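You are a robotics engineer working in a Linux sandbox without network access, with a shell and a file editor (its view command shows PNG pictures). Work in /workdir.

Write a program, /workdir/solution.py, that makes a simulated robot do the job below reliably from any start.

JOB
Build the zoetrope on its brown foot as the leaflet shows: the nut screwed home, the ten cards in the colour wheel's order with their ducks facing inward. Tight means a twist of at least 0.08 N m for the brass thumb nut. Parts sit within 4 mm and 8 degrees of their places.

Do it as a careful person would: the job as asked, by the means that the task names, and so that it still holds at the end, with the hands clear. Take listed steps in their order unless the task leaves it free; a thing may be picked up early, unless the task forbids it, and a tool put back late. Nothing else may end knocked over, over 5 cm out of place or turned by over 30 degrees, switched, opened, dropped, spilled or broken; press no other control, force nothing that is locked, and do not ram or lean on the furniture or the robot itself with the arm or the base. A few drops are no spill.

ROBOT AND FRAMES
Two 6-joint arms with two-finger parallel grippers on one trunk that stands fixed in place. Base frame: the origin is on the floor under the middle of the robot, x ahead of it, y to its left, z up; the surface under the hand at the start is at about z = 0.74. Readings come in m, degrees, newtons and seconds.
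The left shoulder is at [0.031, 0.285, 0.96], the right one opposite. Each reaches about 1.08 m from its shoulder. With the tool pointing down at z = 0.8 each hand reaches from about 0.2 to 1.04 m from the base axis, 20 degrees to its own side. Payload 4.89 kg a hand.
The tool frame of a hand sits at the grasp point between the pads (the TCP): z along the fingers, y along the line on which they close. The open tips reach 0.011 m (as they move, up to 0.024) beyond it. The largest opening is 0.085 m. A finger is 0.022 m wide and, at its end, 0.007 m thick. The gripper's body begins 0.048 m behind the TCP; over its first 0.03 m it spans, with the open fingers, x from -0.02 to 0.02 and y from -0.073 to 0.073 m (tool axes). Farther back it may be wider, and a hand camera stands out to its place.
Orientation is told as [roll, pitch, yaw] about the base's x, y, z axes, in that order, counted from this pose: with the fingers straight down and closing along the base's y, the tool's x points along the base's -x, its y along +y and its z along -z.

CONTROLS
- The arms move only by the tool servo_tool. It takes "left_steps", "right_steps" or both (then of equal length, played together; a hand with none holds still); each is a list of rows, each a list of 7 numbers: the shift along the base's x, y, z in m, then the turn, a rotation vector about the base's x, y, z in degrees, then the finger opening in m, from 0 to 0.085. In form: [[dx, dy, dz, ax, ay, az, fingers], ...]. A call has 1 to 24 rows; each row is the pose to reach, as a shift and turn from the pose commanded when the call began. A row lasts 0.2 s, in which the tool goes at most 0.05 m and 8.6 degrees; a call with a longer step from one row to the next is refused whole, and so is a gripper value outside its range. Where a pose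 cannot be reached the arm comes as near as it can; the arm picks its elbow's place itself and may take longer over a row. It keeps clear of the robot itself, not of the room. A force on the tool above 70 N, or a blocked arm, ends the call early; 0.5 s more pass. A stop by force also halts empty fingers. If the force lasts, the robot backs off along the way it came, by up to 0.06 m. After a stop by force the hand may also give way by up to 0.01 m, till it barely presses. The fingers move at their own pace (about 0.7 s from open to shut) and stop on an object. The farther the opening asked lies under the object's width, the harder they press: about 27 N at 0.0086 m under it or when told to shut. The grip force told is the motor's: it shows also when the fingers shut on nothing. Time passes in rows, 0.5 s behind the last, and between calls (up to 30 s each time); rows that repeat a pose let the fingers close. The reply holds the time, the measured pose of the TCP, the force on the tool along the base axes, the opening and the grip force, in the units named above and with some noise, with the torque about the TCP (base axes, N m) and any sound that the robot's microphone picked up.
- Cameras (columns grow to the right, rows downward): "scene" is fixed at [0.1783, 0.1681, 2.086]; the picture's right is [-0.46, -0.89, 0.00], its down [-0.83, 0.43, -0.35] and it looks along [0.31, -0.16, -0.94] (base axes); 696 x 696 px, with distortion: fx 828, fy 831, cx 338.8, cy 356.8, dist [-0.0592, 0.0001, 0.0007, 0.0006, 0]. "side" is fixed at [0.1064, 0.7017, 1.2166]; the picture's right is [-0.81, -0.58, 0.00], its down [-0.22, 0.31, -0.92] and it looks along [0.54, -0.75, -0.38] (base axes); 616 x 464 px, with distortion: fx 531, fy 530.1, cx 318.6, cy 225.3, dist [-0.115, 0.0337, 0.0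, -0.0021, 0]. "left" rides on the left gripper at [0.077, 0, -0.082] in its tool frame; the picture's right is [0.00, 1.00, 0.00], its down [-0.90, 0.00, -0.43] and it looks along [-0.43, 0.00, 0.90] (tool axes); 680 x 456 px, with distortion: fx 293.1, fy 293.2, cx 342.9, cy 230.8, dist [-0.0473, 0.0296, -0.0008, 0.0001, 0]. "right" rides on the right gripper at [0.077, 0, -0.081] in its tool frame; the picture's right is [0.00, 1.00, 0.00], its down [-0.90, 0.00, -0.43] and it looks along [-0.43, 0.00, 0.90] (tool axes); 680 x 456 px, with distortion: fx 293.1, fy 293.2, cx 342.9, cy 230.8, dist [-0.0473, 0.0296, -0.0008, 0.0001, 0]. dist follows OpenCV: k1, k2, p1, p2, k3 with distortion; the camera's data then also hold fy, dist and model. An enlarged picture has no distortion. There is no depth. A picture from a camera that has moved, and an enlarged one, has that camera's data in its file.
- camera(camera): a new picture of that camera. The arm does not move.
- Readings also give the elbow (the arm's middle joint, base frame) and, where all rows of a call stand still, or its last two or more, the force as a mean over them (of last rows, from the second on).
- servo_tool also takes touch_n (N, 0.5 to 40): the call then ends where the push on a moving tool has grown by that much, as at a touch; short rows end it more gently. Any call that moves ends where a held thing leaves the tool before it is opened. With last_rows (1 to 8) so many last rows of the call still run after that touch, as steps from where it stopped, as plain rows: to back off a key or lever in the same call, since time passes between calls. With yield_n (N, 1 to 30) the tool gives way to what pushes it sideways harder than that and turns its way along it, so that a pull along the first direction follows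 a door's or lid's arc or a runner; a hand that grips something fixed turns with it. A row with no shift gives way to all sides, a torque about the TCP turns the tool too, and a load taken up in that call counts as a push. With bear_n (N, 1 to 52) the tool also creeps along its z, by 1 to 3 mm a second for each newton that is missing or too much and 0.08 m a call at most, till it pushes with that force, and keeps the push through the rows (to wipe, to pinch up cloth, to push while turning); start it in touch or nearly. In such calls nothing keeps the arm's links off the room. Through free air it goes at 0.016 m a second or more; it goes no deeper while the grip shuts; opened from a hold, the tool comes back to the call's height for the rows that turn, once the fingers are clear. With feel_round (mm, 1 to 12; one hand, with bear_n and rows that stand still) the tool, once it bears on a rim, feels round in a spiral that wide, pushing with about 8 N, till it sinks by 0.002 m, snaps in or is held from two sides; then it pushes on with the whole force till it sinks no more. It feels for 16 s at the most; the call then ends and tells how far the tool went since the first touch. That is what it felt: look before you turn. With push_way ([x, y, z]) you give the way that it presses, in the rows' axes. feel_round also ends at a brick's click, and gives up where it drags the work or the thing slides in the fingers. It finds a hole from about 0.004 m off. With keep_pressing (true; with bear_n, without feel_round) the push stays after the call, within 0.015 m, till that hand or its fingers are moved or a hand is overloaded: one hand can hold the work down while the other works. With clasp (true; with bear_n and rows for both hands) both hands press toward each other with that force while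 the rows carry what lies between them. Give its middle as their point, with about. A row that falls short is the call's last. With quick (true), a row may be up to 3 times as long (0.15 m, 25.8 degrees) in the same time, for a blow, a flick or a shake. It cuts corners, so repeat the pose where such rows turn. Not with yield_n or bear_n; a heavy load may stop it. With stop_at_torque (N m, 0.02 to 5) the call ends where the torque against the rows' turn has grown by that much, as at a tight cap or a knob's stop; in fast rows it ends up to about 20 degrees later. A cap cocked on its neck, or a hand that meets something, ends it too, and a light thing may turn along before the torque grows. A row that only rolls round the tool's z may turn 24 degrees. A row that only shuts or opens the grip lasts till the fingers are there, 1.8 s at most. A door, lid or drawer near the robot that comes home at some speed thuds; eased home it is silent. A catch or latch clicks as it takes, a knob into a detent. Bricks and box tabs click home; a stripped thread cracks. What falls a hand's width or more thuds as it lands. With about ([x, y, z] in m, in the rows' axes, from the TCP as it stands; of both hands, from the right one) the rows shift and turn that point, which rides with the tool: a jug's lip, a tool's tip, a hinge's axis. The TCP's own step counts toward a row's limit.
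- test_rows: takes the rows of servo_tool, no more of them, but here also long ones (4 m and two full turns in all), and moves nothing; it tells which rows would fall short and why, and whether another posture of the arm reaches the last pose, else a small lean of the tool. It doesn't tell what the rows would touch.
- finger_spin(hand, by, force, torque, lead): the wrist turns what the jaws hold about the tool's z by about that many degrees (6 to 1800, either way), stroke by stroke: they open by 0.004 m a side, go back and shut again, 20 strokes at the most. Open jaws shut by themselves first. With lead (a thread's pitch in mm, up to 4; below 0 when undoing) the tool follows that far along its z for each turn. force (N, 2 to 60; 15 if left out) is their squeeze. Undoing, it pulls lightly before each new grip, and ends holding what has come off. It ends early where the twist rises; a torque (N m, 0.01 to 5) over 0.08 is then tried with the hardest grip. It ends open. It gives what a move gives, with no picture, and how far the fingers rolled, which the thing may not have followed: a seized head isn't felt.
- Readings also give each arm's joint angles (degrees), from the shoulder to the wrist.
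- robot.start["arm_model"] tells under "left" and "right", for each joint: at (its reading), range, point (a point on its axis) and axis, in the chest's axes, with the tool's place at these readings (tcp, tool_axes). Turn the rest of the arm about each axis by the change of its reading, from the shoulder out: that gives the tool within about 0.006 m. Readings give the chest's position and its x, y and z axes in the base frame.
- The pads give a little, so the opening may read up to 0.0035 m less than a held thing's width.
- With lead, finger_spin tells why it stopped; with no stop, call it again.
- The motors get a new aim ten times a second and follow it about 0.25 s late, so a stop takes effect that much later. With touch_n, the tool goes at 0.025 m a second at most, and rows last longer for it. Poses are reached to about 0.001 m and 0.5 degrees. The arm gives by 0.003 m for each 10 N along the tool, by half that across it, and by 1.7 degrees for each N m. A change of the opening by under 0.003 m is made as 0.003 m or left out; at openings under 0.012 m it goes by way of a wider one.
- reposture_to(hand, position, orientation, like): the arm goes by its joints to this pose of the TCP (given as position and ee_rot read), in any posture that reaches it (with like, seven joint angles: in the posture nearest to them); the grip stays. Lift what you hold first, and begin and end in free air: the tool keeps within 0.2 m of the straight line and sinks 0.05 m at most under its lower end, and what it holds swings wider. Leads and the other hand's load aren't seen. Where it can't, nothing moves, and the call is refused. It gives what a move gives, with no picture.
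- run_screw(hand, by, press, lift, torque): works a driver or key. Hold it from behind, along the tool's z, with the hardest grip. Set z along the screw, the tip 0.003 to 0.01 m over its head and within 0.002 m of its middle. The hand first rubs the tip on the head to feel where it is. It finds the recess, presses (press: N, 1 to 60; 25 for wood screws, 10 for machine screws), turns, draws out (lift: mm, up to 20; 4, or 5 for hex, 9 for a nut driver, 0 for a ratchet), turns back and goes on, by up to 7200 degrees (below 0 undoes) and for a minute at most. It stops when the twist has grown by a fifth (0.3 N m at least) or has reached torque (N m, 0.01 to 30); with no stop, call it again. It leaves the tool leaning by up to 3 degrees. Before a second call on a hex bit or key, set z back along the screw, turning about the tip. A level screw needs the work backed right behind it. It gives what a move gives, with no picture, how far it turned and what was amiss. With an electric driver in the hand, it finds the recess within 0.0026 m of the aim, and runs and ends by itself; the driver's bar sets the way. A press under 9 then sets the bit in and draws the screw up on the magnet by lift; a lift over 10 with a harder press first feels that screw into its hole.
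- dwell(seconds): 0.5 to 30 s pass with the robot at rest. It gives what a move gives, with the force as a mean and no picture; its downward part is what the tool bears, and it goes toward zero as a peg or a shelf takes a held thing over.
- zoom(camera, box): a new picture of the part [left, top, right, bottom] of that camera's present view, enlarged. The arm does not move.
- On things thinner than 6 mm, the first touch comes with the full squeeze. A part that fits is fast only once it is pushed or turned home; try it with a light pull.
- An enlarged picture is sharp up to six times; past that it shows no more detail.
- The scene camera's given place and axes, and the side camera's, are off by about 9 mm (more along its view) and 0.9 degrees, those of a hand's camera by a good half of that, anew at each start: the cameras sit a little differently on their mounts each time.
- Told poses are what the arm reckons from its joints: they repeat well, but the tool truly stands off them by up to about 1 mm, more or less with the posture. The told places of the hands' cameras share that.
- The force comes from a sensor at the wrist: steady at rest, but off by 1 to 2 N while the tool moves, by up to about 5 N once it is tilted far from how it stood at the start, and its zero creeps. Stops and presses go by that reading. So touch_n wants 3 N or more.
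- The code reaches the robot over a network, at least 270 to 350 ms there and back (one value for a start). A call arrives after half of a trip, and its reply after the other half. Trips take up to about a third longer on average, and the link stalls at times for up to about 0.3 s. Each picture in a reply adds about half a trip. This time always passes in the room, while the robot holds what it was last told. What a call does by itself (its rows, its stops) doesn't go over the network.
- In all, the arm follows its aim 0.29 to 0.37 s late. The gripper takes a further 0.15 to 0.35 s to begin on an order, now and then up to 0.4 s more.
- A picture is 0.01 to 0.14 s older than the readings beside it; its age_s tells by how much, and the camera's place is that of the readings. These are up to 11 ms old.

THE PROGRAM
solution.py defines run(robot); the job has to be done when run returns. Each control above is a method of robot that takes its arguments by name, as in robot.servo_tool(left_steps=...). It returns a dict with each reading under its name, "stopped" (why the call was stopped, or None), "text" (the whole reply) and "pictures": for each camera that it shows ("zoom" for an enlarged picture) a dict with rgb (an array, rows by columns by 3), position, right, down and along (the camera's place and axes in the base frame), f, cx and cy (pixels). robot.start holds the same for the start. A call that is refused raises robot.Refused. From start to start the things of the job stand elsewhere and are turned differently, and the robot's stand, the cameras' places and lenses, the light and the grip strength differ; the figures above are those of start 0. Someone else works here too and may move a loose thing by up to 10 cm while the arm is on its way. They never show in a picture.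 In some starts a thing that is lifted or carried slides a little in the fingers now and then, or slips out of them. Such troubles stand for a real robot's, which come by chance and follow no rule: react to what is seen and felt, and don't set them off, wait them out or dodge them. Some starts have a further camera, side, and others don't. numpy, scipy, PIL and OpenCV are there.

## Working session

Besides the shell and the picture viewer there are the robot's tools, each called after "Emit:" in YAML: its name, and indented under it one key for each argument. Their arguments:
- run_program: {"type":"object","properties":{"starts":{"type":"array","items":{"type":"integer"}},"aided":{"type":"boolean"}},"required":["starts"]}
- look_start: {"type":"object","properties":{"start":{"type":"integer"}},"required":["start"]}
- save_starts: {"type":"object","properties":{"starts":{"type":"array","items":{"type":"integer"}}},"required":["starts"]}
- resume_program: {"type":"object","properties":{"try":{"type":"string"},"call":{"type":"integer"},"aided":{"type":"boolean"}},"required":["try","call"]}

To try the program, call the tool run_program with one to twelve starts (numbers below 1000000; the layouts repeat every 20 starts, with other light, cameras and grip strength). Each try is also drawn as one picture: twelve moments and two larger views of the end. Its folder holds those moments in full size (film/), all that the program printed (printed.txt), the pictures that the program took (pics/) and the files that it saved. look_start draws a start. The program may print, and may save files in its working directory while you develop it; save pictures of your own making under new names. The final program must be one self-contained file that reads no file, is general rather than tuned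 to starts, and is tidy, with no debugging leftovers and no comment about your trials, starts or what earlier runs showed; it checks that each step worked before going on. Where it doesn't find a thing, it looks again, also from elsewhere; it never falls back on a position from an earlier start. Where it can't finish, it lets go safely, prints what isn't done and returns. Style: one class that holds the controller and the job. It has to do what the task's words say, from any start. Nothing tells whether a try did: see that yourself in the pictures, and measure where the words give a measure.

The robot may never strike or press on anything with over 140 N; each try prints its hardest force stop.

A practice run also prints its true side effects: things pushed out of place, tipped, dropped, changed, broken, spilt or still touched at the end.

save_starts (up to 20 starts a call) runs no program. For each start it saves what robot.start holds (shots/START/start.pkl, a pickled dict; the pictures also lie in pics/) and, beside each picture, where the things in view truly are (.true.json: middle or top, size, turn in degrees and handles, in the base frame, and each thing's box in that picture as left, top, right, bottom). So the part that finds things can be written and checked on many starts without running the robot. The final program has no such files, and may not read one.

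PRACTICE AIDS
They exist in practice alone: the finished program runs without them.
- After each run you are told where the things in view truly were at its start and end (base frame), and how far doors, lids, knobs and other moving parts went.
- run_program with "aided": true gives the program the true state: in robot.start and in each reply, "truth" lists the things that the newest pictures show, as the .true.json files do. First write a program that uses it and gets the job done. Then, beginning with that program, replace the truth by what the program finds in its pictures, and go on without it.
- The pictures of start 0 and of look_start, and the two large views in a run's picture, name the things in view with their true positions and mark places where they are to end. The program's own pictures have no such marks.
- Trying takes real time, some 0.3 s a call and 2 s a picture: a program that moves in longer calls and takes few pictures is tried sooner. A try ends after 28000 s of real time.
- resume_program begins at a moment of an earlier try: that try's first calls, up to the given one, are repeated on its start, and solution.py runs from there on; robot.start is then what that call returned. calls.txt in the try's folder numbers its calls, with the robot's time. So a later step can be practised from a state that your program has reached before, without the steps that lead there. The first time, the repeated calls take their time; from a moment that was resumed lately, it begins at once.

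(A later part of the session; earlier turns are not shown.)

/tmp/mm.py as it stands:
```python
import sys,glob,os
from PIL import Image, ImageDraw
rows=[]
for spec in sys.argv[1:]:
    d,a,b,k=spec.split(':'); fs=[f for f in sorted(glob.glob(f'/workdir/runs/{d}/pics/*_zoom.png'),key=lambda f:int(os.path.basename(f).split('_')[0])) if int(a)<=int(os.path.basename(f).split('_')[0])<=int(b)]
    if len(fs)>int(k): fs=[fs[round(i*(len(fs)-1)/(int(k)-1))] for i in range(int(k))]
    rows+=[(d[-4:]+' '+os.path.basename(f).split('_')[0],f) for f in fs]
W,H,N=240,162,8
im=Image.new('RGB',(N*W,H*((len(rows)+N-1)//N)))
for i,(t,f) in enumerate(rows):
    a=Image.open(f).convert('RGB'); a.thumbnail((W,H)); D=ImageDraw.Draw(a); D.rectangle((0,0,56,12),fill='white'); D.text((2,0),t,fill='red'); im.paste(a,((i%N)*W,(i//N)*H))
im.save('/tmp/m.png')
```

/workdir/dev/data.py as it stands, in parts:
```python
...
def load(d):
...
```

View /tmp/m.png

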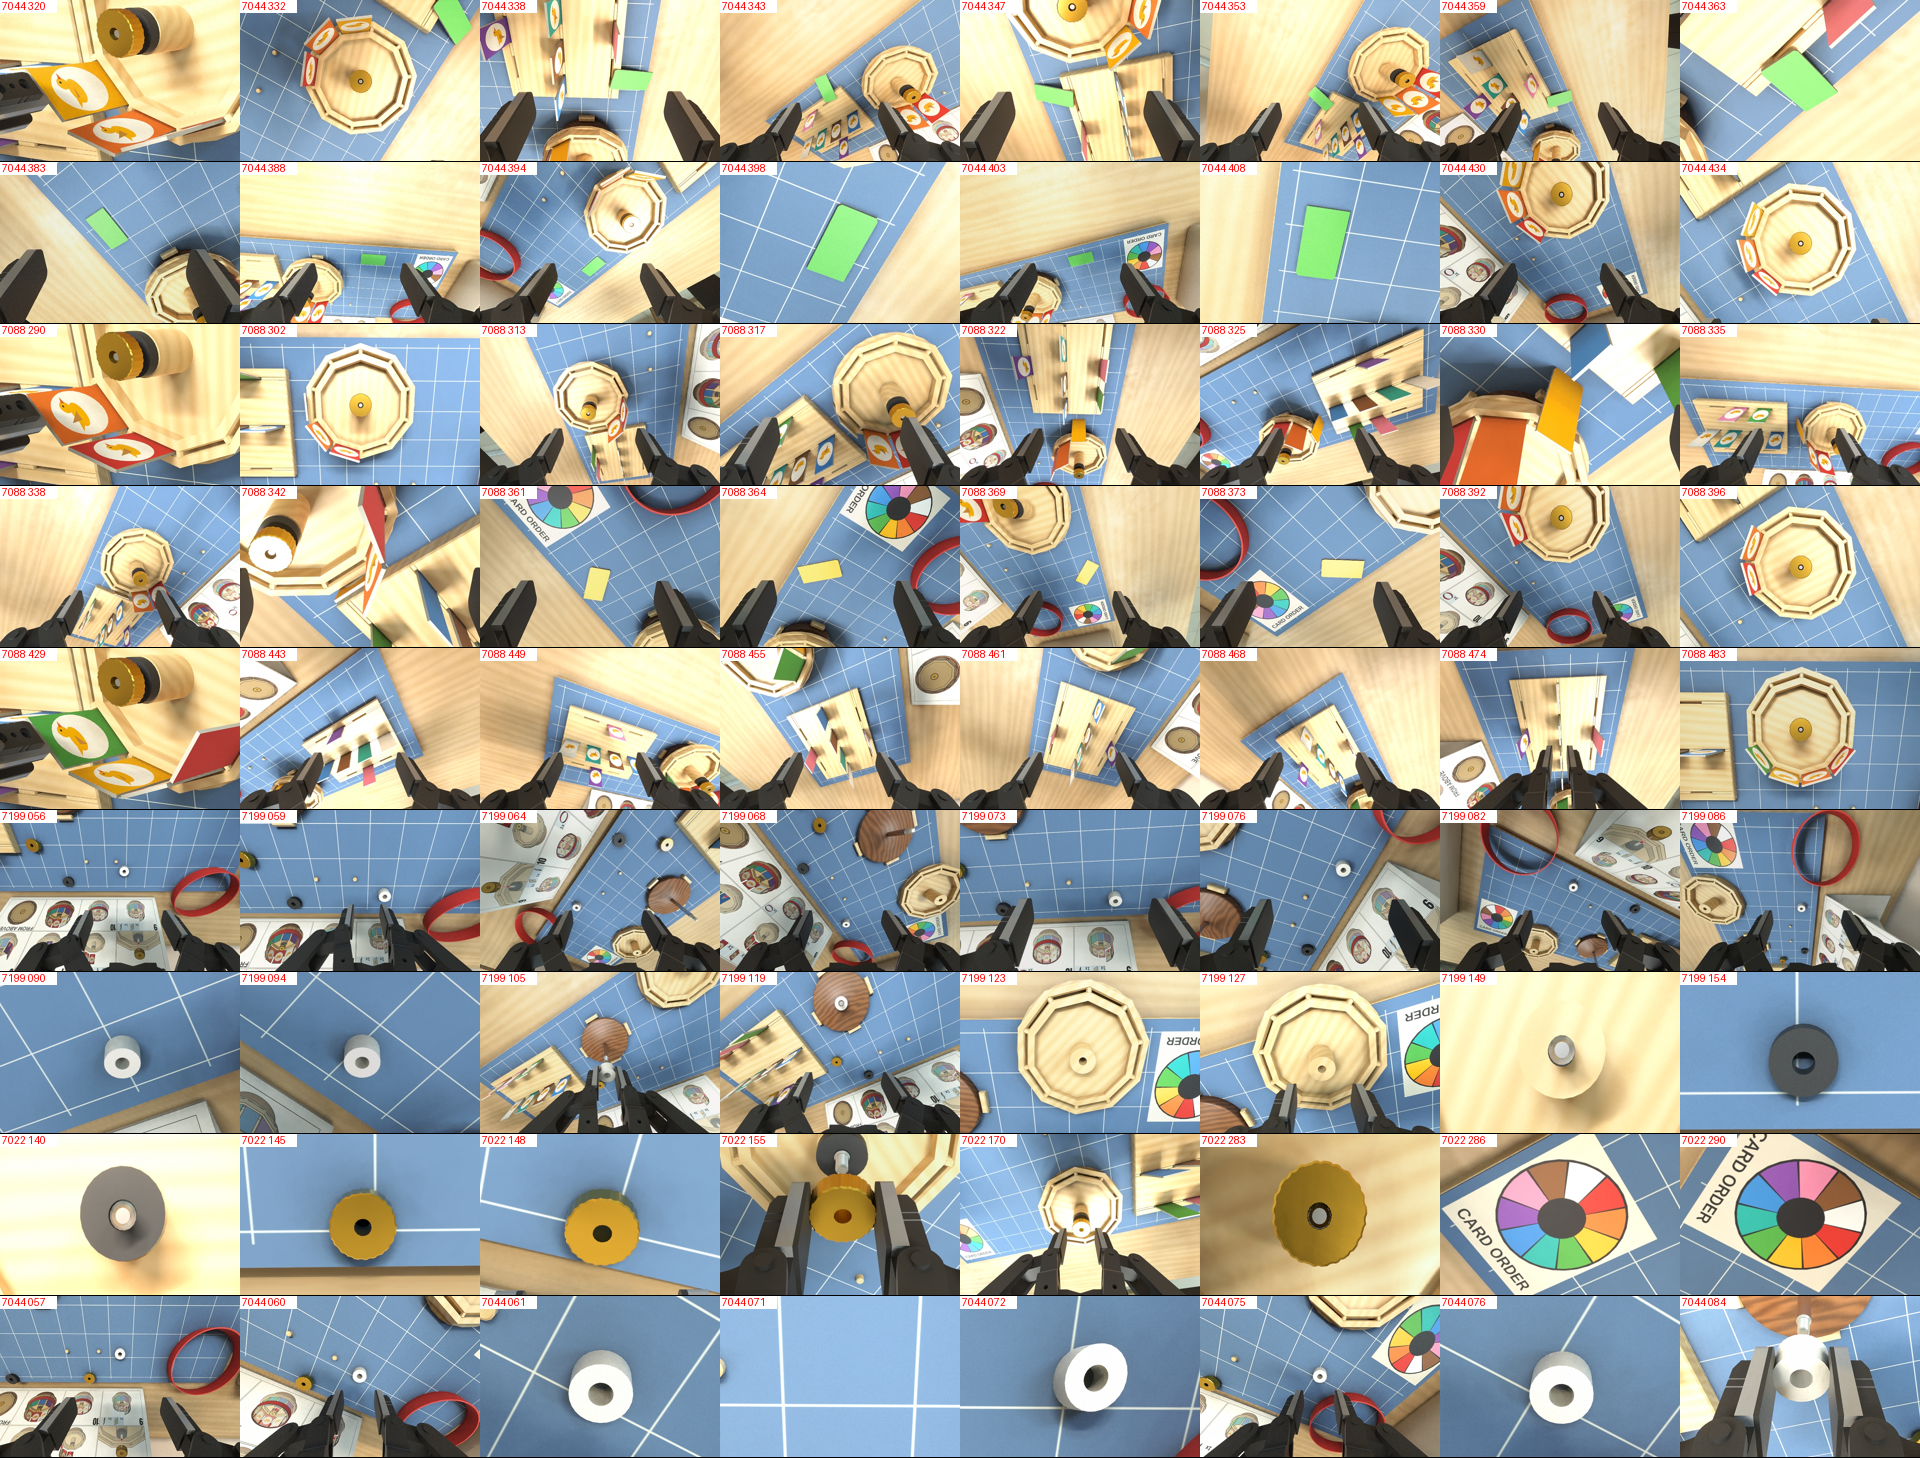

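Emit:
run_program:
  starts: [8001,8023,8045,8067,8089,8110,8132,8154,8177,8198]

```text
start 8001: the program ran to its end; ended at 933 s after 473 calls; force stops 0; side effects: none; picture: runs/047_start8001/film.png
truly, at the start (base frame, m): bearing bead middle [0.838, 0.204, 0.763], turned 125.0 degrees; drum disc middle [0.565, 0.216, 0.776], turned -74.0 degrees; picture card middle [0.73, -0.14, 0.796], turned -90.0 degrees; picture card middle [0.58, -0.26, 0.796], turned -90.0 degrees; picture card middle [0.73, -0.26, 0.796], turned -90.0 degrees; picture card middle [0.58, -0.14, 0.796], turned -90.0 degrees; picture card middle [0.655, -0.23, 0.796], turned -90.0 degrees; picture card middle [0.655, -0.11, 0.796], turned -90.0 degrees; picture card middle [0.73, -0.2, 0.796], turned -90.0 degrees; picture card middle [0.58, -0.2, 0.796], turned -90.0 degrees; picture card middle [0.655, -0.17, 0.796], turned -90.0 degrees; picture card middle [0.655, -0.29, 0.796], turned -90.0 degrees; drum band middle [0.817, 0.346, 0.768], turned 2.0 degrees; thick washer middle [0.81, 0.063, 0.76], turned 99.0 degrees; brass thumb nut middle [0.831, 0.142, 0.763], turned -67.0 degrees; zoetrope foot middle [0.62, 0.035, 0.807], turned -90.0 degrees
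truly, at the end (base frame, m): bearing bead middle [0.62, 0.035, 0.789], turned 178.0 degrees; drum disc middle [0.62, 0.035, 0.816], turned -144.0 degrees; picture card middle [0.581, -0.019, 0.836], turned 144.0 degrees; picture card middle [0.557, 0.014, 0.836], turned 108.0 degrees; picture card middle [0.557, 0.055, 0.836], turned 72.0 degrees; picture card middle [0.581, 0.088, 0.836], turned 36.0 degrees; picture card middle [0.62, 0.101, 0.836], turned 0.0 degrees; picture card middle [0.659, 0.088, 0.836], turned -36.0 degrees; picture card middle [0.683, 0.055, 0.836], turned -72.0 degrees; picture card middle [0.683, 0.014, 0.836], turned -108.0 degrees; picture card middle [0.659, -0.019, 0.836], turned -144.0 degrees; picture card middle [0.62, -0.031, 0.836], turned -180.0 degrees; drum band middle [0.62, 0.035, 0.823], turned -53.0 degrees; thick washer middle [0.62, 0.034, 0.84], turned 39.0 degrees; brass thumb nut middle [0.62, 0.035, 0.852], turned -71.0 degrees; orange t-shirt middle [0.694, 0.607, 0.778], its own corners (two of the hem, then the upper outer ends) [[0.65, 0.622, 0.745], [0.705, 0.625, 0.745], [0.793, 0.626, 0.745], [0.649, 0.555, 0.745]], the middle of its top edge [0.724, 0.605, 0.801], 19% lying open
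The zoetrope is built.

start 8023: the program ran to its end; ended at 1409 s after 718 calls; force stops 1, the hardest at 70 N; side effects: none; picture: runs/047_start8023/film.png
truly, at the start (base frame, m): bearing bead middle [0.911, 0.109, 0.763], turned -45.0 degrees; drum disc middle [0.71, 0.18, 0.776], turned -90.0 degrees; picture card middle [0.83, -0.19, 0.796], turned -90.0 degrees; picture card middle [0.68, -0.31, 0.796], turned -90.0 degrees; picture card middle [0.83, -0.31, 0.796], turned -90.0 degrees; picture card middle [0.68, -0.19, 0.796], turned -90.0 degrees; picture card middle [0.755, -0.28, 0.796], turned -90.0 degrees; picture card middle [0.755, -0.16, 0.796], turned -90.0 degrees; picture card middle [0.83, -0.25, 0.796], turned -90.0 degrees; picture card middle [0.68, -0.25, 0.796], turned -90.0 degrees; picture card middle [0.755, -0.22, 0.796], turned -90.0 degrees; picture card middle [0.755, -0.34, 0.796], turned -90.0 degrees; drum band middle [0.958, 0.313, 0.766], turned -32.0 degrees; thick washer middle [0.881, -0.217, 0.76], turned 27.0 degrees; brass thumb nut middle [0.841, 0.06, 0.763], turned 72.0 degrees; zoetrope foot middle [0.72, -0.015, 0.807], turned -90.0 degrees
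truly, at the end (base frame, m): bearing bead middle [0.72, -0.015, 0.789], turned -19.0 degrees; drum disc middle [0.721, -0.015, 0.816], turned -156.0 degrees; picture card middle [0.673, -0.058, 0.836], turned 132.0 degrees; picture card middle [0.657, -0.022, 0.836], turned 96.0 degrees; picture card middle [0.665, 0.017, 0.836], turned 60.0 degrees; picture card middle [0.693, 0.045, 0.836], turned 24.0 degrees; picture card middle [0.734, 0.05, 0.836], turned -12.0 degrees; picture card middle [0.768, 0.028, 0.836], turned -48.0 degrees; picture card middle [0.786, -0.008, 0.836], turned -83.0 degrees; picture card middle [0.778, -0.048, 0.836], turned -120.0 degrees; picture card middle [0.748, -0.075, 0.836], turned -156.0 degrees; picture card middle [0.707, -0.078, 0.836], turned 168.0 degrees; drum band middle [0.721, -0.015, 0.823], turned -69.0 degrees; thick washer middle [0.72, -0.015, 0.84], turned -25.0 degrees; brass thumb nut middle [0.72, -0.015, 0.852], turned -6.0 degrees; orange t-shirt middle [0.794, 0.557, 0.778], its own corners (two of the hem, then the upper outer ends) [[0.75, 0.572, 0.745], [0.805, 0.575, 0.745], [0.893, 0.576, 0.745], [0.749, 0.506, 0.745]], the middle of its top edge [0.823, 0.555, 0.801], 19% lying open
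The zoetrope is built.

start 8045: the program ran to its end; ended at 937 s after 464 calls; force stops 0; side effects: none; picture: runs/047_start8045/film.png
truly, at the start (base frame, m): bearing bead middle [0.838, -0.018, 0.763], turned -64.0 degrees; drum disc middle [0.677, 0.066, 0.776], turned 99.0 degrees; picture card middle [0.83, -0.29, 0.796], turned -90.0 degrees; picture card middle [0.68, -0.41, 0.796], turned -90.0 degrees; picture card middle [0.83, -0.41, 0.796], turned -90.0 degrees; picture card middle [0.68, -0.29, 0.796], turned -90.0 degrees; picture card middle [0.755, -0.38, 0.796], turned -90.0 degrees; picture card middle [0.755, -0.26, 0.796], turned -90.0 degrees; picture card middle [0.83, -0.35, 0.796], turned -90.0 degrees; picture card middle [0.68, -0.35, 0.796], turned -90.0 degrees; picture card middle [0.755, -0.32, 0.796], turned -90.0 degrees; picture card middle [0.755, -0.44, 0.796], turned -90.0 degrees; drum band middle [0.928, 0.227, 0.765], turned 142.0 degrees; thick washer middle [0.923, 0.0, 0.76], turned -156.0 degrees; brass thumb nut middle [0.931, -0.084, 0.763], turned -41.0 degrees; zoetrope foot middle [0.72, -0.115, 0.807], turned -90.0 degrees
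truly, at the end (base frame, m): bearing bead middle [0.72, -0.115, 0.789], turned -18.0 degrees; drum disc middle [0.72, -0.115, 0.816], turned 37.0 degrees; picture card middle [0.682, -0.167, 0.836], turned 145.0 degrees; picture card middle [0.657, -0.136, 0.836], turned 109.0 degrees; picture card middle [0.656, -0.095, 0.836], turned 73.0 degrees; picture card middle [0.681, -0.063, 0.836], turned 37.0 degrees; picture card middle [0.719, -0.049, 0.836], turned 0.0 degrees; picture card middle [0.758, -0.061, 0.836], turned -35.0 degrees; picture card middle [0.78, -0.094, 0.836], turned -71.0 degrees; picture card middle [0.783, -0.134, 0.836], turned -107.0 degrees; picture card middle [0.759, -0.168, 0.836], turned -143.0 degrees; picture card middle [0.72, -0.179, 0.836], turned -180.0 degrees; drum band middle [0.72, -0.115, 0.823], turned 57.0 degrees; thick washer middle [0.719, -0.115, 0.84], turned 142.0 degrees; brass thumb nut middle [0.72, -0.115, 0.852], turned -33.0 degrees; orange t-shirt middle [0.794, 0.457, 0.778], its own corners (two of the hem, then the upper outer ends) [[0.75, 0.472, 0.745], [0.805, 0.475, 0.745], [0.893, 0.476, 0.745], [0.749, 0.405, 0.745]], the middle of its top edge [0.824, 0.455, 0.801], 19% lying open
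The zoetrope is built.

start 8067: the program ran to its end; ended at 938 s after 459 calls; force stops 0; side effects: none; picture: runs/047_start8067/film.png
truly, at the start (base frame, m): bearing bead middle [0.692, 0.1, 0.763], turned -4.0 degrees; drum disc middle [0.522, 0.244, 0.776], turned 101.0 degrees; picture card middle [0.68, -0.14, 0.796], turned -90.0 degrees; picture card middle [0.53, -0.26, 0.796], turned -90.0 degrees; picture card middle [0.68, -0.26, 0.796], turned -90.0 degrees; picture card middle [0.53, -0.14, 0.796], turned -90.0 degrees; picture card middle [0.605, -0.23, 0.796], turned -90.0 degrees; picture card middle [0.605, -0.11, 0.796], turned -90.0 degrees; picture card middle [0.68, -0.2, 0.796], turned -90.0 degrees; picture card middle [0.53, -0.2, 0.796], turned -90.0 degrees; picture card middle [0.605, -0.17, 0.796], turned -90.0 degrees; picture card middle [0.605, -0.29, 0.796], turned -90.0 degrees; drum band middle [0.776, 0.368, 0.767], turned -136.0 degrees; thick washer middle [0.66, -0.028, 0.76], turned 3.0 degrees; brass thumb nut middle [0.676, 0.182, 0.763], turned -80.0 degrees; zoetrope foot middle [0.57, 0.035, 0.807], turned -90.0 degrees
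truly, at the end (base frame, m): bearing bead middle [0.571, 0.036, 0.789], turned 74.0 degrees; drum disc middle [0.57, 0.036, 0.816], turned 37.0 degrees; picture card middle [0.532, -0.018, 0.836], turned 145.0 degrees; picture card middle [0.508, 0.014, 0.836], turned 109.0 degrees; picture card middle [0.507, 0.055, 0.836], turned 73.0 degrees; picture card middle [0.531, 0.089, 0.836], turned 36.0 degrees; picture card middle [0.569, 0.102, 0.836], turned 0.0 degrees; picture card middle [0.608, 0.09, 0.836], turned -35.0 degrees; picture card middle [0.633, 0.057, 0.836], turned -71.0 degrees; picture card middle [0.634, 0.016, 0.836], turned -107.0 degrees; picture card middle [0.609, -0.015, 0.836], turned -143.0 degrees; picture card middle [0.571, -0.028, 0.836], turned -179.0 degrees; drum band middle [0.571, 0.036, 0.823], turned 144.0 degrees; thick washer middle [0.57, 0.035, 0.84], turned -171.0 degrees; brass thumb nut middle [0.571, 0.036, 0.852], turned -82.0 degrees; orange t-shirt middle [0.644, 0.607, 0.778], its own corners (two of the hem, then the upper outer ends) [[0.6, 0.622, 0.745], [0.655, 0.625, 0.745], [0.743, 0.626, 0.745], [0.599, 0.555, 0.745]], the middle of its top edge [0.674, 0.605, 0.801], 19% lying open
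The zoetrope is built.

start 8089: the program ran to its end; ended at 897 s after 459 calls; force stops 0; side effects: none; picture: runs/047_start8089/film.png
truly, at the start (base frame, m): bearing bead middle [0.717, 0.013, 0.763], turned -43.0 degrees; drum disc middle [0.61, 0.13, 0.776], turned -90.0 degrees; picture card middle [0.73, -0.24, 0.796], turned -90.0 degrees; picture card middle [0.58, -0.36, 0.796], turned -90.0 degrees; picture card middle [0.73, -0.36, 0.796], turned -90.0 degrees; picture card middle [0.58, -0.24, 0.796], turned -90.0 degrees; picture card middle [0.655, -0.33, 0.796], turned -90.0 degrees; picture card middle [0.655, -0.21, 0.796], turned -90.0 degrees; picture card middle [0.73, -0.3, 0.796], turned -90.0 degrees; picture card middle [0.58, -0.3, 0.796], turned -90.0 degrees; picture card middle [0.655, -0.27, 0.796], turned -90.0 degrees; picture card middle [0.655, -0.39, 0.796], turned -90.0 degrees; drum band middle [0.76, 0.235, 0.768], turned -90.0 degrees; thick washer middle [0.798, -0.178, 0.76], turned 175.0 degrees; brass thumb nut middle [0.8, 0.091, 0.763], turned -24.0 degrees; zoetrope foot middle [0.62, -0.065, 0.807], turned -90.0 degrees
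truly, at the end (base frame, m): bearing bead middle [0.62, -0.065, 0.789], turned 33.0 degrees; drum disc middle [0.62, -0.065, 0.816], turned -144.0 degrees; picture card middle [0.582, -0.117, 0.836], turned 144.0 degrees; picture card middle [0.557, -0.086, 0.836], turned 108.0 degrees; picture card middle [0.556, -0.045, 0.836], turned 72.0 degrees; picture card middle [0.58, -0.012, 0.836], turned 36.0 degrees; picture card middle [0.619, 0.001, 0.836], turned 0.0 degrees; picture card middle [0.658, -0.012, 0.836], turned -35.0 degrees; picture card middle [0.682, -0.044, 0.836], turned -72.0 degrees; picture card middle [0.682, -0.085, 0.836], turned -108.0 degrees; picture card middle [0.659, -0.119, 0.836], turned -144.0 degrees; picture card middle [0.62, -0.131, 0.836], turned 180.0 degrees; drum band middle [0.619, -0.065, 0.823], turned -115.0 degrees; thick washer middle [0.619, -0.066, 0.84], turned 147.0 degrees; brass thumb nut middle [0.62, -0.065, 0.852], turned -33.0 degrees; orange t-shirt middle [0.694, 0.507, 0.778], its own corners (two of the hem, then the upper outer ends) [[0.65, 0.522, 0.745], [0.705, 0.525, 0.745], [0.793, 0.526, 0.745], [0.649, 0.455, 0.745]], the middle of its top edge [0.724, 0.505, 0.801], 19% lying open
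The zoetrope is built.

start 8110: the program ran to its end; ended at 926 s after 474 calls; force stops 0; side effects: none; picture: runs/047_start8110/film.png
truly, at the start (base frame, m): bearing bead middle [0.925, 0.077, 0.763], turned 65.0 degrees; drum disc middle [0.654, 0.111, 0.776], turned 156.0 degrees; picture card middle [0.83, -0.24, 0.796], turned -90.0 degrees; picture card middle [0.68, -0.36, 0.796], turned -90.0 degrees; picture card middle [0.83, -0.36, 0.796], turned -90.0 degrees; picture card middle [0.68, -0.24, 0.796], turned -90.0 degrees; picture card middle [0.755, -0.33, 0.796], turned -90.0 degrees; picture card middle [0.755, -0.21, 0.796], turned -90.0 degrees; picture card middle [0.83, -0.3, 0.796], turned -90.0 degrees; picture card middle [0.68, -0.3, 0.796], turned -90.0 degrees; picture card middle [0.755, -0.27, 0.796], turned -90.0 degrees; picture card middle [0.755, -0.39, 0.796], turned -90.0 degrees; drum band middle [0.9, 0.256, 0.768], turned -13.0 degrees; thick washer middle [0.935, -0.242, 0.76], turned -62.0 degrees; brass thumb nut middle [0.934, 0.012, 0.763], turned -85.0 degrees; zoetrope foot middle [0.72, -0.065, 0.807], turned -90.0 degrees
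truly, at the end (base frame, m): bearing bead middle [0.721, -0.065, 0.789], turned -158.0 degrees; drum disc middle [0.721, -0.065, 0.816], turned 108.0 degrees; picture card middle [0.682, -0.119, 0.836], turned 145.0 degrees; picture card middle [0.658, -0.086, 0.836], turned 108.0 degrees; picture card middle [0.66, -0.046, 0.836], turned 72.0 degrees; picture card middle [0.681, -0.012, 0.836], turned 36.0 degrees; picture card middle [0.72, 0.001, 0.836], turned 0.0 degrees; picture card middle [0.759, -0.011, 0.836], turned -36.0 degrees; picture card middle [0.783, -0.044, 0.836], turned -72.0 degrees; picture card middle [0.784, -0.085, 0.836], turned -108.0 degrees; picture card middle [0.76, -0.118, 0.836], turned -144.0 degrees; picture card middle [0.721, -0.131, 0.836], turned -180.0 degrees; drum band middle [0.72, -0.066, 0.823], turned -83.0 degrees; thick washer middle [0.721, -0.065, 0.84], turned -91.0 degrees; brass thumb nut middle [0.72, -0.065, 0.852], turned -88.0 degrees; orange t-shirt middle [0.794, 0.507, 0.778], its own corners (two of the hem, then the upper outer ends) [[0.75, 0.522, 0.745], [0.805, 0.525, 0.745], [0.893, 0.526, 0.745], [0.749, 0.455, 0.745]], the middle of its top edge [0.824, 0.505, 0.801], 19% lying open
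The zoetrope is built.

start 8132: the program ran to its end; ended at 942 s after 484 calls; force stops 0; side effects: none; picture: runs/047_start8132/film.png
truly, at the start (base frame, m): bearing bead middle [0.842, -0.056, 0.763], turned 94.0 degrees; drum disc middle [0.556, 0.232, 0.776], turned 73.0 degrees; picture card middle [0.73, -0.14, 0.796], turned -90.0 degrees; picture card middle [0.58, -0.26, 0.796], turned -90.0 degrees; picture card middle [0.73, -0.26, 0.796], turned -90.0 degrees; picture card middle [0.58, -0.14, 0.796], turned -90.0 degrees; picture card middle [0.655, -0.23, 0.796], turned -90.0 degrees; picture card middle [0.655, -0.11, 0.796], turned -90.0 degrees; picture card middle [0.73, -0.2, 0.796], turned -90.0 degrees; picture card middle [0.58, -0.2, 0.796], turned -90.0 degrees; picture card middle [0.655, -0.17, 0.796], turned -90.0 degrees; picture card middle [0.655, -0.29, 0.796], turned -90.0 degrees; drum band middle [0.76, 0.335, 0.768], turned -90.0 degrees; thick washer middle [0.731, -0.035, 0.76], turned 173.0 degrees; brass thumb nut middle [0.721, 0.164, 0.763], turned 37.0 degrees; zoetrope foot middle [0.62, 0.035, 0.807], turned -90.0 degrees
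truly, at the end (base frame, m): bearing bead middle [0.621, 0.034, 0.789], turned 158.0 degrees; drum disc middle [0.62, 0.035, 0.816], turned 0.0 degrees; picture card middle [0.583, -0.017, 0.836], turned 144.0 degrees; picture card middle [0.557, 0.014, 0.836], turned 108.0 degrees; picture card middle [0.557, 0.055, 0.836], turned 72.0 degrees; picture card middle [0.581, 0.088, 0.836], turned 36.0 degrees; picture card middle [0.62, 0.099, 0.836], turned 0.0 degrees; picture card middle [0.659, 0.088, 0.836], turned -36.0 degrees; picture card middle [0.683, 0.055, 0.836], turned -72.0 degrees; picture card middle [0.681, 0.015, 0.836], turned -108.0 degrees; picture card middle [0.659, -0.019, 0.836], turned -144.0 degrees; picture card middle [0.62, -0.029, 0.836], turned -180.0 degrees; drum band middle [0.62, 0.035, 0.823], turned -114.0 degrees; thick washer middle [0.62, 0.035, 0.84], turned 152.0 degrees; brass thumb nut middle [0.62, 0.035, 0.852], turned 29.0 degrees; orange t-shirt middle [0.694, 0.607, 0.778], its own corners (two of the hem, then the upper outer ends) [[0.65, 0.622, 0.745], [0.705, 0.625, 0.745], [0.793, 0.626, 0.745], [0.649, 0.555, 0.745]], the middle of its top edge [0.724, 0.605, 0.801], 19% lying open
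The zoetrope is built.

start 8154: the program ran to its end; ended at 2216 s after 1024 calls; force stops 0; side effects: none; picture: runs/047_start8154/film.png
truly, at the start (base frame, m): bearing bead middle [0.679, -0.046, 0.763], turned 43.0 degrees; drum disc middle [0.505, 0.194, 0.776], turned -122.0 degrees; picture card middle [0.68, -0.19, 0.796], turned -90.0 degrees; picture card middle [0.53, -0.31, 0.796], turned -90.0 degrees; picture card middle [0.68, -0.31, 0.796], turned -90.0 degrees; picture card middle [0.53, -0.19, 0.796], turned -90.0 degrees; picture card middle [0.605, -0.28, 0.796], turned -90.0 degrees; picture card middle [0.605, -0.16, 0.796], turned -90.0 degrees; picture card middle [0.68, -0.25, 0.796], turned -90.0 degrees; picture card middle [0.53, -0.25, 0.796], turned -90.0 degrees; picture card middle [0.605, -0.22, 0.796], turned -90.0 degrees; picture card middle [0.605, -0.34, 0.796], turned -90.0 degrees; drum band middle [0.765, 0.329, 0.766], turned -60.0 degrees; thick washer middle [0.663, 0.074, 0.76], turned 68.0 degrees; brass thumb nut middle [0.765, -0.227, 0.763], turned 83.0 degrees; zoetrope foot middle [0.57, -0.015, 0.807], turned -90.0 degrees
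truly, at the end (base frame, m): bearing bead middle [0.571, -0.015, 0.789], turned 169.0 degrees; drum disc middle [0.57, -0.015, 0.816], turned -179.0 degrees; picture card middle [0.533, -0.069, 0.836], turned 145.0 degrees; picture card middle [0.508, -0.037, 0.836], turned 109.0 degrees; picture card middle [0.507, 0.004, 0.836], turned 73.0 degrees; picture card middle [0.53, 0.038, 0.836], turned 37.0 degrees; picture card middle [0.569, 0.049, 0.836], turned 1.0 degrees; picture card middle [0.608, 0.039, 0.836], turned -35.0 degrees; picture card middle [0.633, 0.007, 0.836], turned -71.0 degrees; picture card middle [0.633, -0.034, 0.836], turned -107.0 degrees; picture card middle [0.61, -0.067, 0.836], turned -143.0 degrees; picture card middle [0.572, -0.08, 0.836], turned -179.0 degrees; drum band middle [0.57, -0.016, 0.823], turned -140.0 degrees; thick washer middle [0.57, -0.015, 0.84], turned -12.0 degrees; brass thumb nut middle [0.57, -0.015, 0.852], turned 72.0 degrees; orange t-shirt middle [0.644, 0.557, 0.778], its own corners (two of the hem, then the upper outer ends) [[0.6, 0.572, 0.745], [0.655, 0.575, 0.745], [0.743, 0.576, 0.745], [0.599, 0.506, 0.745]], the middle of its top edge [0.673, 0.555, 0.801], 19% lying open
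The zoetrope is built.

start 8177: the program ran to its end; ended at 1079 s after 520 calls; force stops 0; side effects: none; picture: runs/047_start8177/film.png
truly, at the start (base frame, m): bearing bead middle [0.755, -0.01, 0.763], turned -90.0 degrees; drum disc middle [0.66, 0.18, 0.776], turned -90.0 degrees; picture card middle [0.78, -0.19, 0.796], turned -90.0 degrees; picture card middle [0.63, -0.31, 0.796], turned -90.0 degrees; picture card middle [0.78, -0.31, 0.796], turned -90.0 degrees; picture card middle [0.63, -0.19, 0.796], turned -90.0 degrees; picture card middle [0.705, -0.28, 0.796], turned -90.0 degrees; picture card middle [0.705, -0.16, 0.796], turned -90.0 degrees; picture card middle [0.78, -0.25, 0.796], turned -90.0 degrees; picture card middle [0.63, -0.25, 0.796], turned -90.0 degrees; picture card middle [0.705, -0.22, 0.796], turned -90.0 degrees; picture card middle [0.705, -0.34, 0.796], turned -90.0 degrees; drum band middle [0.81, 0.285, 0.768], turned -90.0 degrees; thick washer middle [0.862, -0.102, 0.76], turned 136.0 degrees; brass thumb nut middle [0.882, -0.161, 0.763], turned -160.0 degrees; zoetrope foot middle [0.67, -0.015, 0.807], turned -90.0 degrees
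truly, at the end (base frame, m): bearing bead middle [0.671, -0.014, 0.789], turned 71.0 degrees; drum disc middle [0.671, -0.014, 0.816], turned -144.0 degrees; picture card middle [0.632, -0.068, 0.836], turned 144.0 degrees; picture card middle [0.609, -0.035, 0.836], turned 108.0 degrees; picture card middle [0.608, 0.006, 0.836], turned 72.0 degrees; picture card middle [0.632, 0.039, 0.836], turned 36.0 degrees; picture card middle [0.671, 0.052, 0.836], turned 0.0 degrees; picture card middle [0.71, 0.039, 0.836], turned -35.0 degrees; picture card middle [0.734, 0.006, 0.836], turned -72.0 degrees; picture card middle [0.734, -0.034, 0.836], turned -108.0 degrees; picture card middle [0.709, -0.066, 0.836], turned -144.0 degrees; picture card middle [0.671, -0.078, 0.836], turned -180.0 degrees; drum band middle [0.671, -0.013, 0.823], turned -110.0 degrees; thick washer middle [0.671, -0.015, 0.84], turned 91.0 degrees; brass thumb nut middle [0.671, -0.014, 0.852], turned -153.0 degrees; orange t-shirt middle [0.744, 0.557, 0.778], its own corners (two of the hem, then the upper outer ends) [[0.7, 0.572, 0.745], [0.755, 0.575, 0.745], [0.843, 0.576, 0.745], [0.699, 0.506, 0.745]], the middle of its top edge [0.773, 0.555, 0.801], 19% lying open
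The zoetrope is built.

start 8198: the program ran to its end; ended at 1014 s after 486 calls; force stops 0; side effects: none; picture: runs/047_start8198/film.png
truly, at the start (base frame, m): bearing bead middle [0.951, 0.074, 0.763], turned -139.0 degrees; drum disc middle [0.657, 0.133, 0.775], turned -98.0 degrees; picture card middle [0.88, -0.24, 0.796], turned -90.0 degrees; picture card middle [0.73, -0.36, 0.796], turned -90.0 degrees; picture card middle [0.88, -0.36, 0.796], turned -90.0 degrees; picture card middle [0.73, -0.24, 0.796], turned -90.0 degrees; picture card middle [0.805, -0.33, 0.796], turned -90.0 degrees; picture card middle [0.805, -0.21, 0.796], turned -90.0 degrees; picture card middle [0.88, -0.3, 0.796], turned -90.0 degrees; picture card middle [0.73, -0.3, 0.796], turned -90.0 degrees; picture card middle [0.805, -0.27, 0.796], turned -90.0 degrees; picture card middle [0.805, -0.39, 0.796], turned -90.0 degrees; drum band middle [0.98, 0.261, 0.768], turned 65.0 degrees; thick washer middle [0.9, 0.081, 0.76], turned 88.0 degrees; brass thumb nut middle [0.915, -0.14, 0.763], turned 139.0 degrees; zoetrope foot middle [0.77, -0.065, 0.807], turned -90.0 degrees
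truly, at the end (base frame, m): bearing bead middle [0.771, -0.064, 0.789], turned -76.0 degrees; drum disc middle [0.771, -0.064, 0.816], turned -144.0 degrees; picture card middle [0.732, -0.117, 0.836], turned 144.0 degrees; picture card middle [0.708, -0.084, 0.836], turned 108.0 degrees; picture card middle [0.708, -0.044, 0.836], turned 72.0 degrees; picture card middle [0.732, -0.01, 0.836], turned 36.0 degrees; picture card middle [0.771, 0.002, 0.836], turned 0.0 degrees; picture card middle [0.81, -0.01, 0.836], turned -35.0 degrees; picture card middle [0.834, -0.043, 0.836], turned -72.0 degrees; picture card middle [0.834, -0.084, 0.836], turned -108.0 degrees; picture card middle [0.81, -0.117, 0.836], turned -144.0 degrees; picture card middle [0.771, -0.131, 0.836], turned -180.0 degrees; drum band middle [0.772, -0.063, 0.823], turned 0.0 degrees; thick washer middle [0.771, -0.064, 0.84], turned -32.0 degrees; brass thumb nut middle [0.771, -0.064, 0.852], turned 144.0 degrees; orange t-shirt middle [0.844, 0.507, 0.778], its own corners (two of the hem, then the upper outer ends) [[0.8, 0.522, 0.745], [0.855, 0.525, 0.745], [0.943, 0.526, 0.745], [0.799, 0.455, 0.745]], the middle of its top edge [0.874, 0.505, 0.801], 19% lying open
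The zoetrope is built.
```

```bash
cd /workdir/dev; cat > /tmp/ev.py <<'EOF'
import glob,json,os,sys
for d in sorted(glob.glob(sys.argv[1])):
    out=[];ring=[]
    for f in sorted(glob.glob(d+'/pics/*_zoom.json'),key=lambda f:int(os.path.basename(f).split('_')[0])):
        J=json.load(open(f)); n=int(os.path.basename(f).split('_')[0])
        if -0.98<J['along'][2]<-0.963 and 450<J['f']<600 and 1.04<J['position'][2]<1.08: out.append(n)
        if J['f']>1400 and 0.975<J['position'][2]<1.0: ring.append(n)
    print(d[-4:],'parts',ring,'drum views',out,n)
EOF
python3 /tmp/ev.py '/workdir/runs/047_*'; grep -v "servo_tool$\|zoom$" ../runs/047_start8023/calls.txt | head; cat ../runs/047_start8023/printed.txt
```

```text
8001 parts [58, 116, 163] drum views [273, 468, 472, 522] 522
8023 parts [58, 151, 177] drum views [305, 504, 507, 582, 620, 639, 733, 777] 777
8045 parts [58, 116, 143] drum views [260, 459, 462, 515] 515
8067 parts [58, 114, 144] drum views [248, 437, 441, 454, 509] 509
8089 parts [57, 113, 143] drum views [256, 452, 455, 508] 508
8110 parts [57, 113, 141] drum views [252, 454, 457, 471, 524] 524
8132 parts [56, 69, 70, 71, 132, 158] drum views [267, 477, 480, 535] 535
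8154 parts [56, 113, 142] drum views [256, 290, 843, 1023, 1026, 1038, 1089] 1089
8177 parts [58, 117, 142, 154, 155, 156] drum views [269, 341, 383, 517, 520, 573] 573
8198 parts [57, 111, 122, 123, 124, 152] drum views [285, 478, 481, 535] 535
The zoetrope is built.
```

```bash
cd /workdir/dev; python3 /tmp/mm.py 047_start8023:505:640:32 047_start8023:640:777:8 047_start8154:280:843:24
```

```text
(no output)
```

View /tmp/m.png

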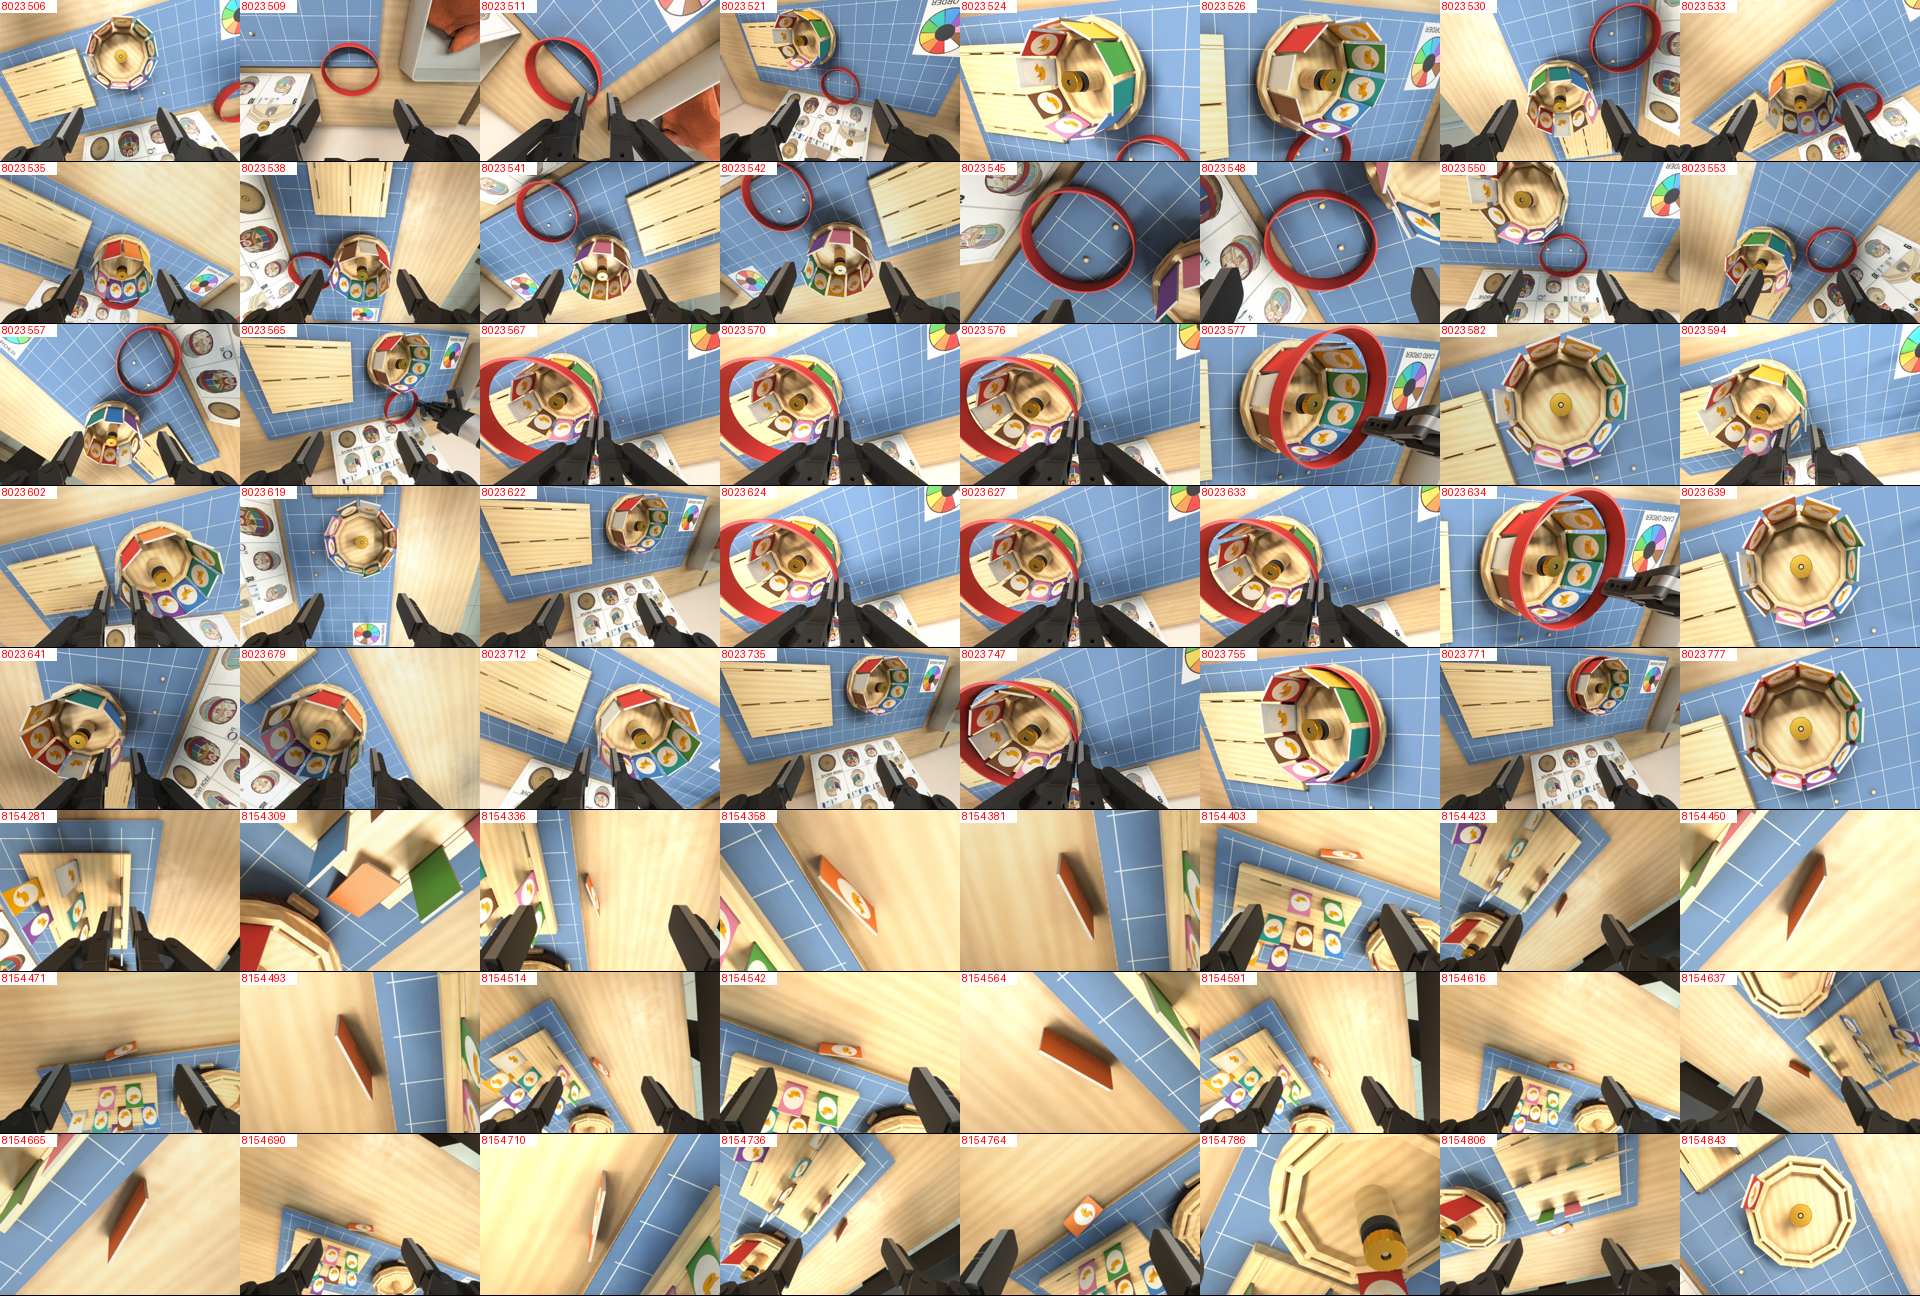

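```bash
cd /workdir/dev; python3 /tmp/mm.py 047_start8023:55:150:24; python3 - <<'EOF'
L=[l.split() for l in open('/workdir/runs/047_start8023/calls.txt')]
t=0;s=''
for l in L:
    k,T=int(l[0]),float(l[1])
    if 45<=k<=125 or 455<=k<=600: s+=(f'\n{k}: ' if k%20==5 else '')+('z ' if l[3]=='zoom' else f'{T-t:.1f} ')
    t=T
print(s)
EOF
sed -n '/def grip/,/def way_out/p' src/c_job.py; sed -n '/def travel/,/def park/p' src/b_robot.py | head -50
```

```text
45: 3.8 z z 4.0 2.1 1.8 3.4 z z 2.1 1.6 1.6 1.6 4.2 4.1 1.7 2.1 2.2 z z 
65: 3.2 z z 3.5 z z 4.4 2.0 2.0 3.2 2.0 1.2 2.9 z z 3.3 z z z 3.5 
85: z z 4.2 2.0 2.0 3.3 2.0 1.2 2.8 z z 3.3 z z 3.3 z z 4.3 1.8 1.8 
105: 3.2 z 2.3 1.6 1.8 1.5 1.7 4.2 3.4 2.0 1.6 2.2 z z 4.1 3.0 z z 2.5 z 
125: z 3.5 z 5.1 z 3.9 2.0 1.9 3.0 z 3.8 
465: 1.9 1.4 4.3 z 2.5 z z z 3.0 5.1 z z 3.7 z z 3.8 z z 3.8 z 
485: z 3.8 z z 4.1 z z 3.8 z z 3.7 z z 3.9 z z 3.8 z z 6.9 
505: 4.4 3.7 2.1 1.8 3.1 z 3.5 z z 2.3 z z 2.1 1.6 1.6 1.9 z z 2.5 2.6 
525: 2.9 z z 5.0 z 2.6 1.6 1.6 2.0 1.8 1.8 1.6 3.8 z 2.5 1.6 1.7 1.7 2.0 1.8 
545: 2.7 z 2.4 1.6 1.7 1.9 1.9 1.8 3.8 z 2.5 1.6 1.6 2.1 1.6 1.8 4.1 z z 5.5 
565: z 3.7 z z 2.3 z z 2.2 1.6 1.6 1.9 z z 2.4 2.6 2.8 z z 5.0 z 
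585: 2.5 1.6 1.7 2.0 1.6 1.8 2.8 z 2.5 1.5 1.7 2.0 2.1 1.8 1.6 2.8 
    def grip(self, hand, name, place, tool):
        """Feels its way down to the tool pose and shuts the fingers; False, and backs off, if that takes nothing."""
        if not self.move(hand, tool, step=0.005, touch_n=5) and self.tool(hand)[2, 3] > tool[2, 3] + 0.0006:
            self.move(hand, tool, touch_n=5)
        if np.linalg.norm((self.tool(hand) - tool)[:3, 3]) < (0.006 if squeeze_for(name) else 0.003):
            self.set_fingers(hand, squeeze_for(name))
            self.say(hand, 'gripped', name)  #DBG
            if self.holds(hand, name):
                self.held[hand], self.load[hand] = inverse(self.tool(hand)) @ place, name
                return True
            self.set_fingers(hand, opening_for(name))
        self.failed.append(tool)
        self.move(hand, tool @ pose([0, 0, -0.06]))
        return False

    def pick(self, name, caught=None):
        """Takes a loose part, or one that is caught at a known place; returns the hand that holds it, or None."""
        place, plain = self.find(name) if caught is None else (caught, False)
        for _ in range(4):
            self.last_place = place[:3, 3]
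            plan = self.plan_grip(name, grips(name, place))
            under = "disc" in self.done and under_drum(apply(place, shape_of(name)) - self.axis)
            if name in RINGS and caught is None and (plan is None or plan.room < 0.001 or tilt_of(place) > 12 or under):
                plan = self.plan_grip(name, slanted_grips(name, place))
                if plan is not None and self.lift_out(plan, place):
                    self.lay_down(plan.hand)
                return None
            if plan is None:
                raise RuntimeError(f"the {name} lies out of reach")
            hand, tool = plan.hand, plan.tool
            self.opening[hand] = opening_for(name)
            hover = shifted(tool, 0.06 * UP) if plain else tool @ pose([0, 0, -0.06])
            self.travel(hand, hover, max(0.16 if plain else 0.2, hover[2, 3]), settle=2)
            seen = self.measure(hand, name, place[:3, 3]) if plain else place
            if seen is None:
                place, plain = self.search_part(name, place[:3, 3]), False
                if place is None:
                    return None
                continue
            shift, place = (seen - place)[:3, 3], seen
            if np.linalg.norm(shift) < 0.004:
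                return self.take(hand, name, place, shifted(tool, shift * [1, 1, 0.5]))
        return None

    def take(self, hand, name, place, tool):
        """Grips a round part and lifts it, over everything if it hangs askew; returns the hand, or None."""
        if not self.grip(hand, name, place, tool):
            return None
        self.held[hand] = between_pads(name, self.held[hand])
        self.move(hand, shifted(self.tool(hand), 0.025 * UP), step=0.008, settle=0)
        if tilt_of(place) > 15 and self.loaded(hand):
            lowest = apply(self.carried(hand), shape_of(name))[:, 2].min()
            lift = max(0, (CARD_TOPS if name == "band" else TIP) + 0.015 - lowest)
            self.move(hand, self.within_reach(hand, shifted(self.tool(hand), lift * UP)), step=0.02)
        return hand

    def way_out(self, hand):
    def travel(self, hand, goal, height=0.16, apart=0.26, **options):
        """Goes up to a clear height, over to the goal and down to it, with the other arm out of the way."""
        gap = (goal - self.tool(other_hand(hand)))[:2, 3]
        if np.linalg.norm(gap) < apart or SIDE[hand] * gap[1] < 0:
            self.park(other_hand(hand), goal)
        over = shifted(goal, UP * max(0, height - goal[2, 3]))
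        return self.move(hand, self.within_reach(hand, self.rise(hand, height)),
                         self.within_reach(hand, over), goal, **options)

    def viewpoint(self, hand, camera, yaw=0.0, roll=0.0, pitch=0.0):
        """The tool pose that puts the hand's camera at this place."""
        tool = tool_pose((0, 0, 0), yaw, roll, pitch)
        return shifted(tool, camera - apply(tool, self.mount[hand][:3, 3]))

    # ------------------------------------------------------------ looking

    def snap(self, hand, part=None):
        """A balanced picture from a hand's camera, or a part of its view, with its pose in the board's frame."""
        view = make_view(self.robot.zoom(camera=hand, box=part or [0, 0, 680, 456])["pictures"]["zoom"])
        view.tool = inverse(self.board[hand]) @ view.told @ inverse(self.told_mount[hand])
        view.pose = view.tool @ self.mount[hand]
        view.hidden = np.zeros(view.rgb.shape[:2], np.float32)
        for box in finger_boxes(self.state[hand + "_grip_width"]):
            corners = np.clip(project(view, apply(view.tool, box_corners(box))), -9999, 9999)
            cv2.fillConvexPoly(view.hidden, cv2.convexHull(corners.astype(np.int32)), 1.0)
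        gains = None if part else balance(view)
        if gains is not None:
            self.gains[hand] = gains.astype(np.float32)
        view.rgb *= self.gains[hand]
        return view

    def register(self, hand, view, reaches=(0.004, 0.002, 0.001)):
        """Corrects a view's pose, and with it the board's place for this arm, by the mat's grid."""
        slack = reaches[0] * np.array([1, 1, 1, 100, 100, 100])
        change, agree, _ = fit_outline([view], self.grid, np.eye(4), slack, reaches, find_lines)
        if agree < 100:
            return False
        view.pose, view.tool = inverse(change) @ view.pose, inverse(change) @ view.tool
        self.board[hand] = self.board[hand] @ change
        return True

    def look(self, hand):
        view = self.snap(hand)
        self.register(hand, view)
        return view

    def close_up(self, hand, view, point, half):
        """An enlarged picture of what lies within half of a point of the view just taken."""
        size = np.clip(half * view.f / ((point - view.pose[:3, 3]) @ view.pose[:3, 2]) / 228, 1 / 6, 1)
        size = size * np.array([340, 228])
```

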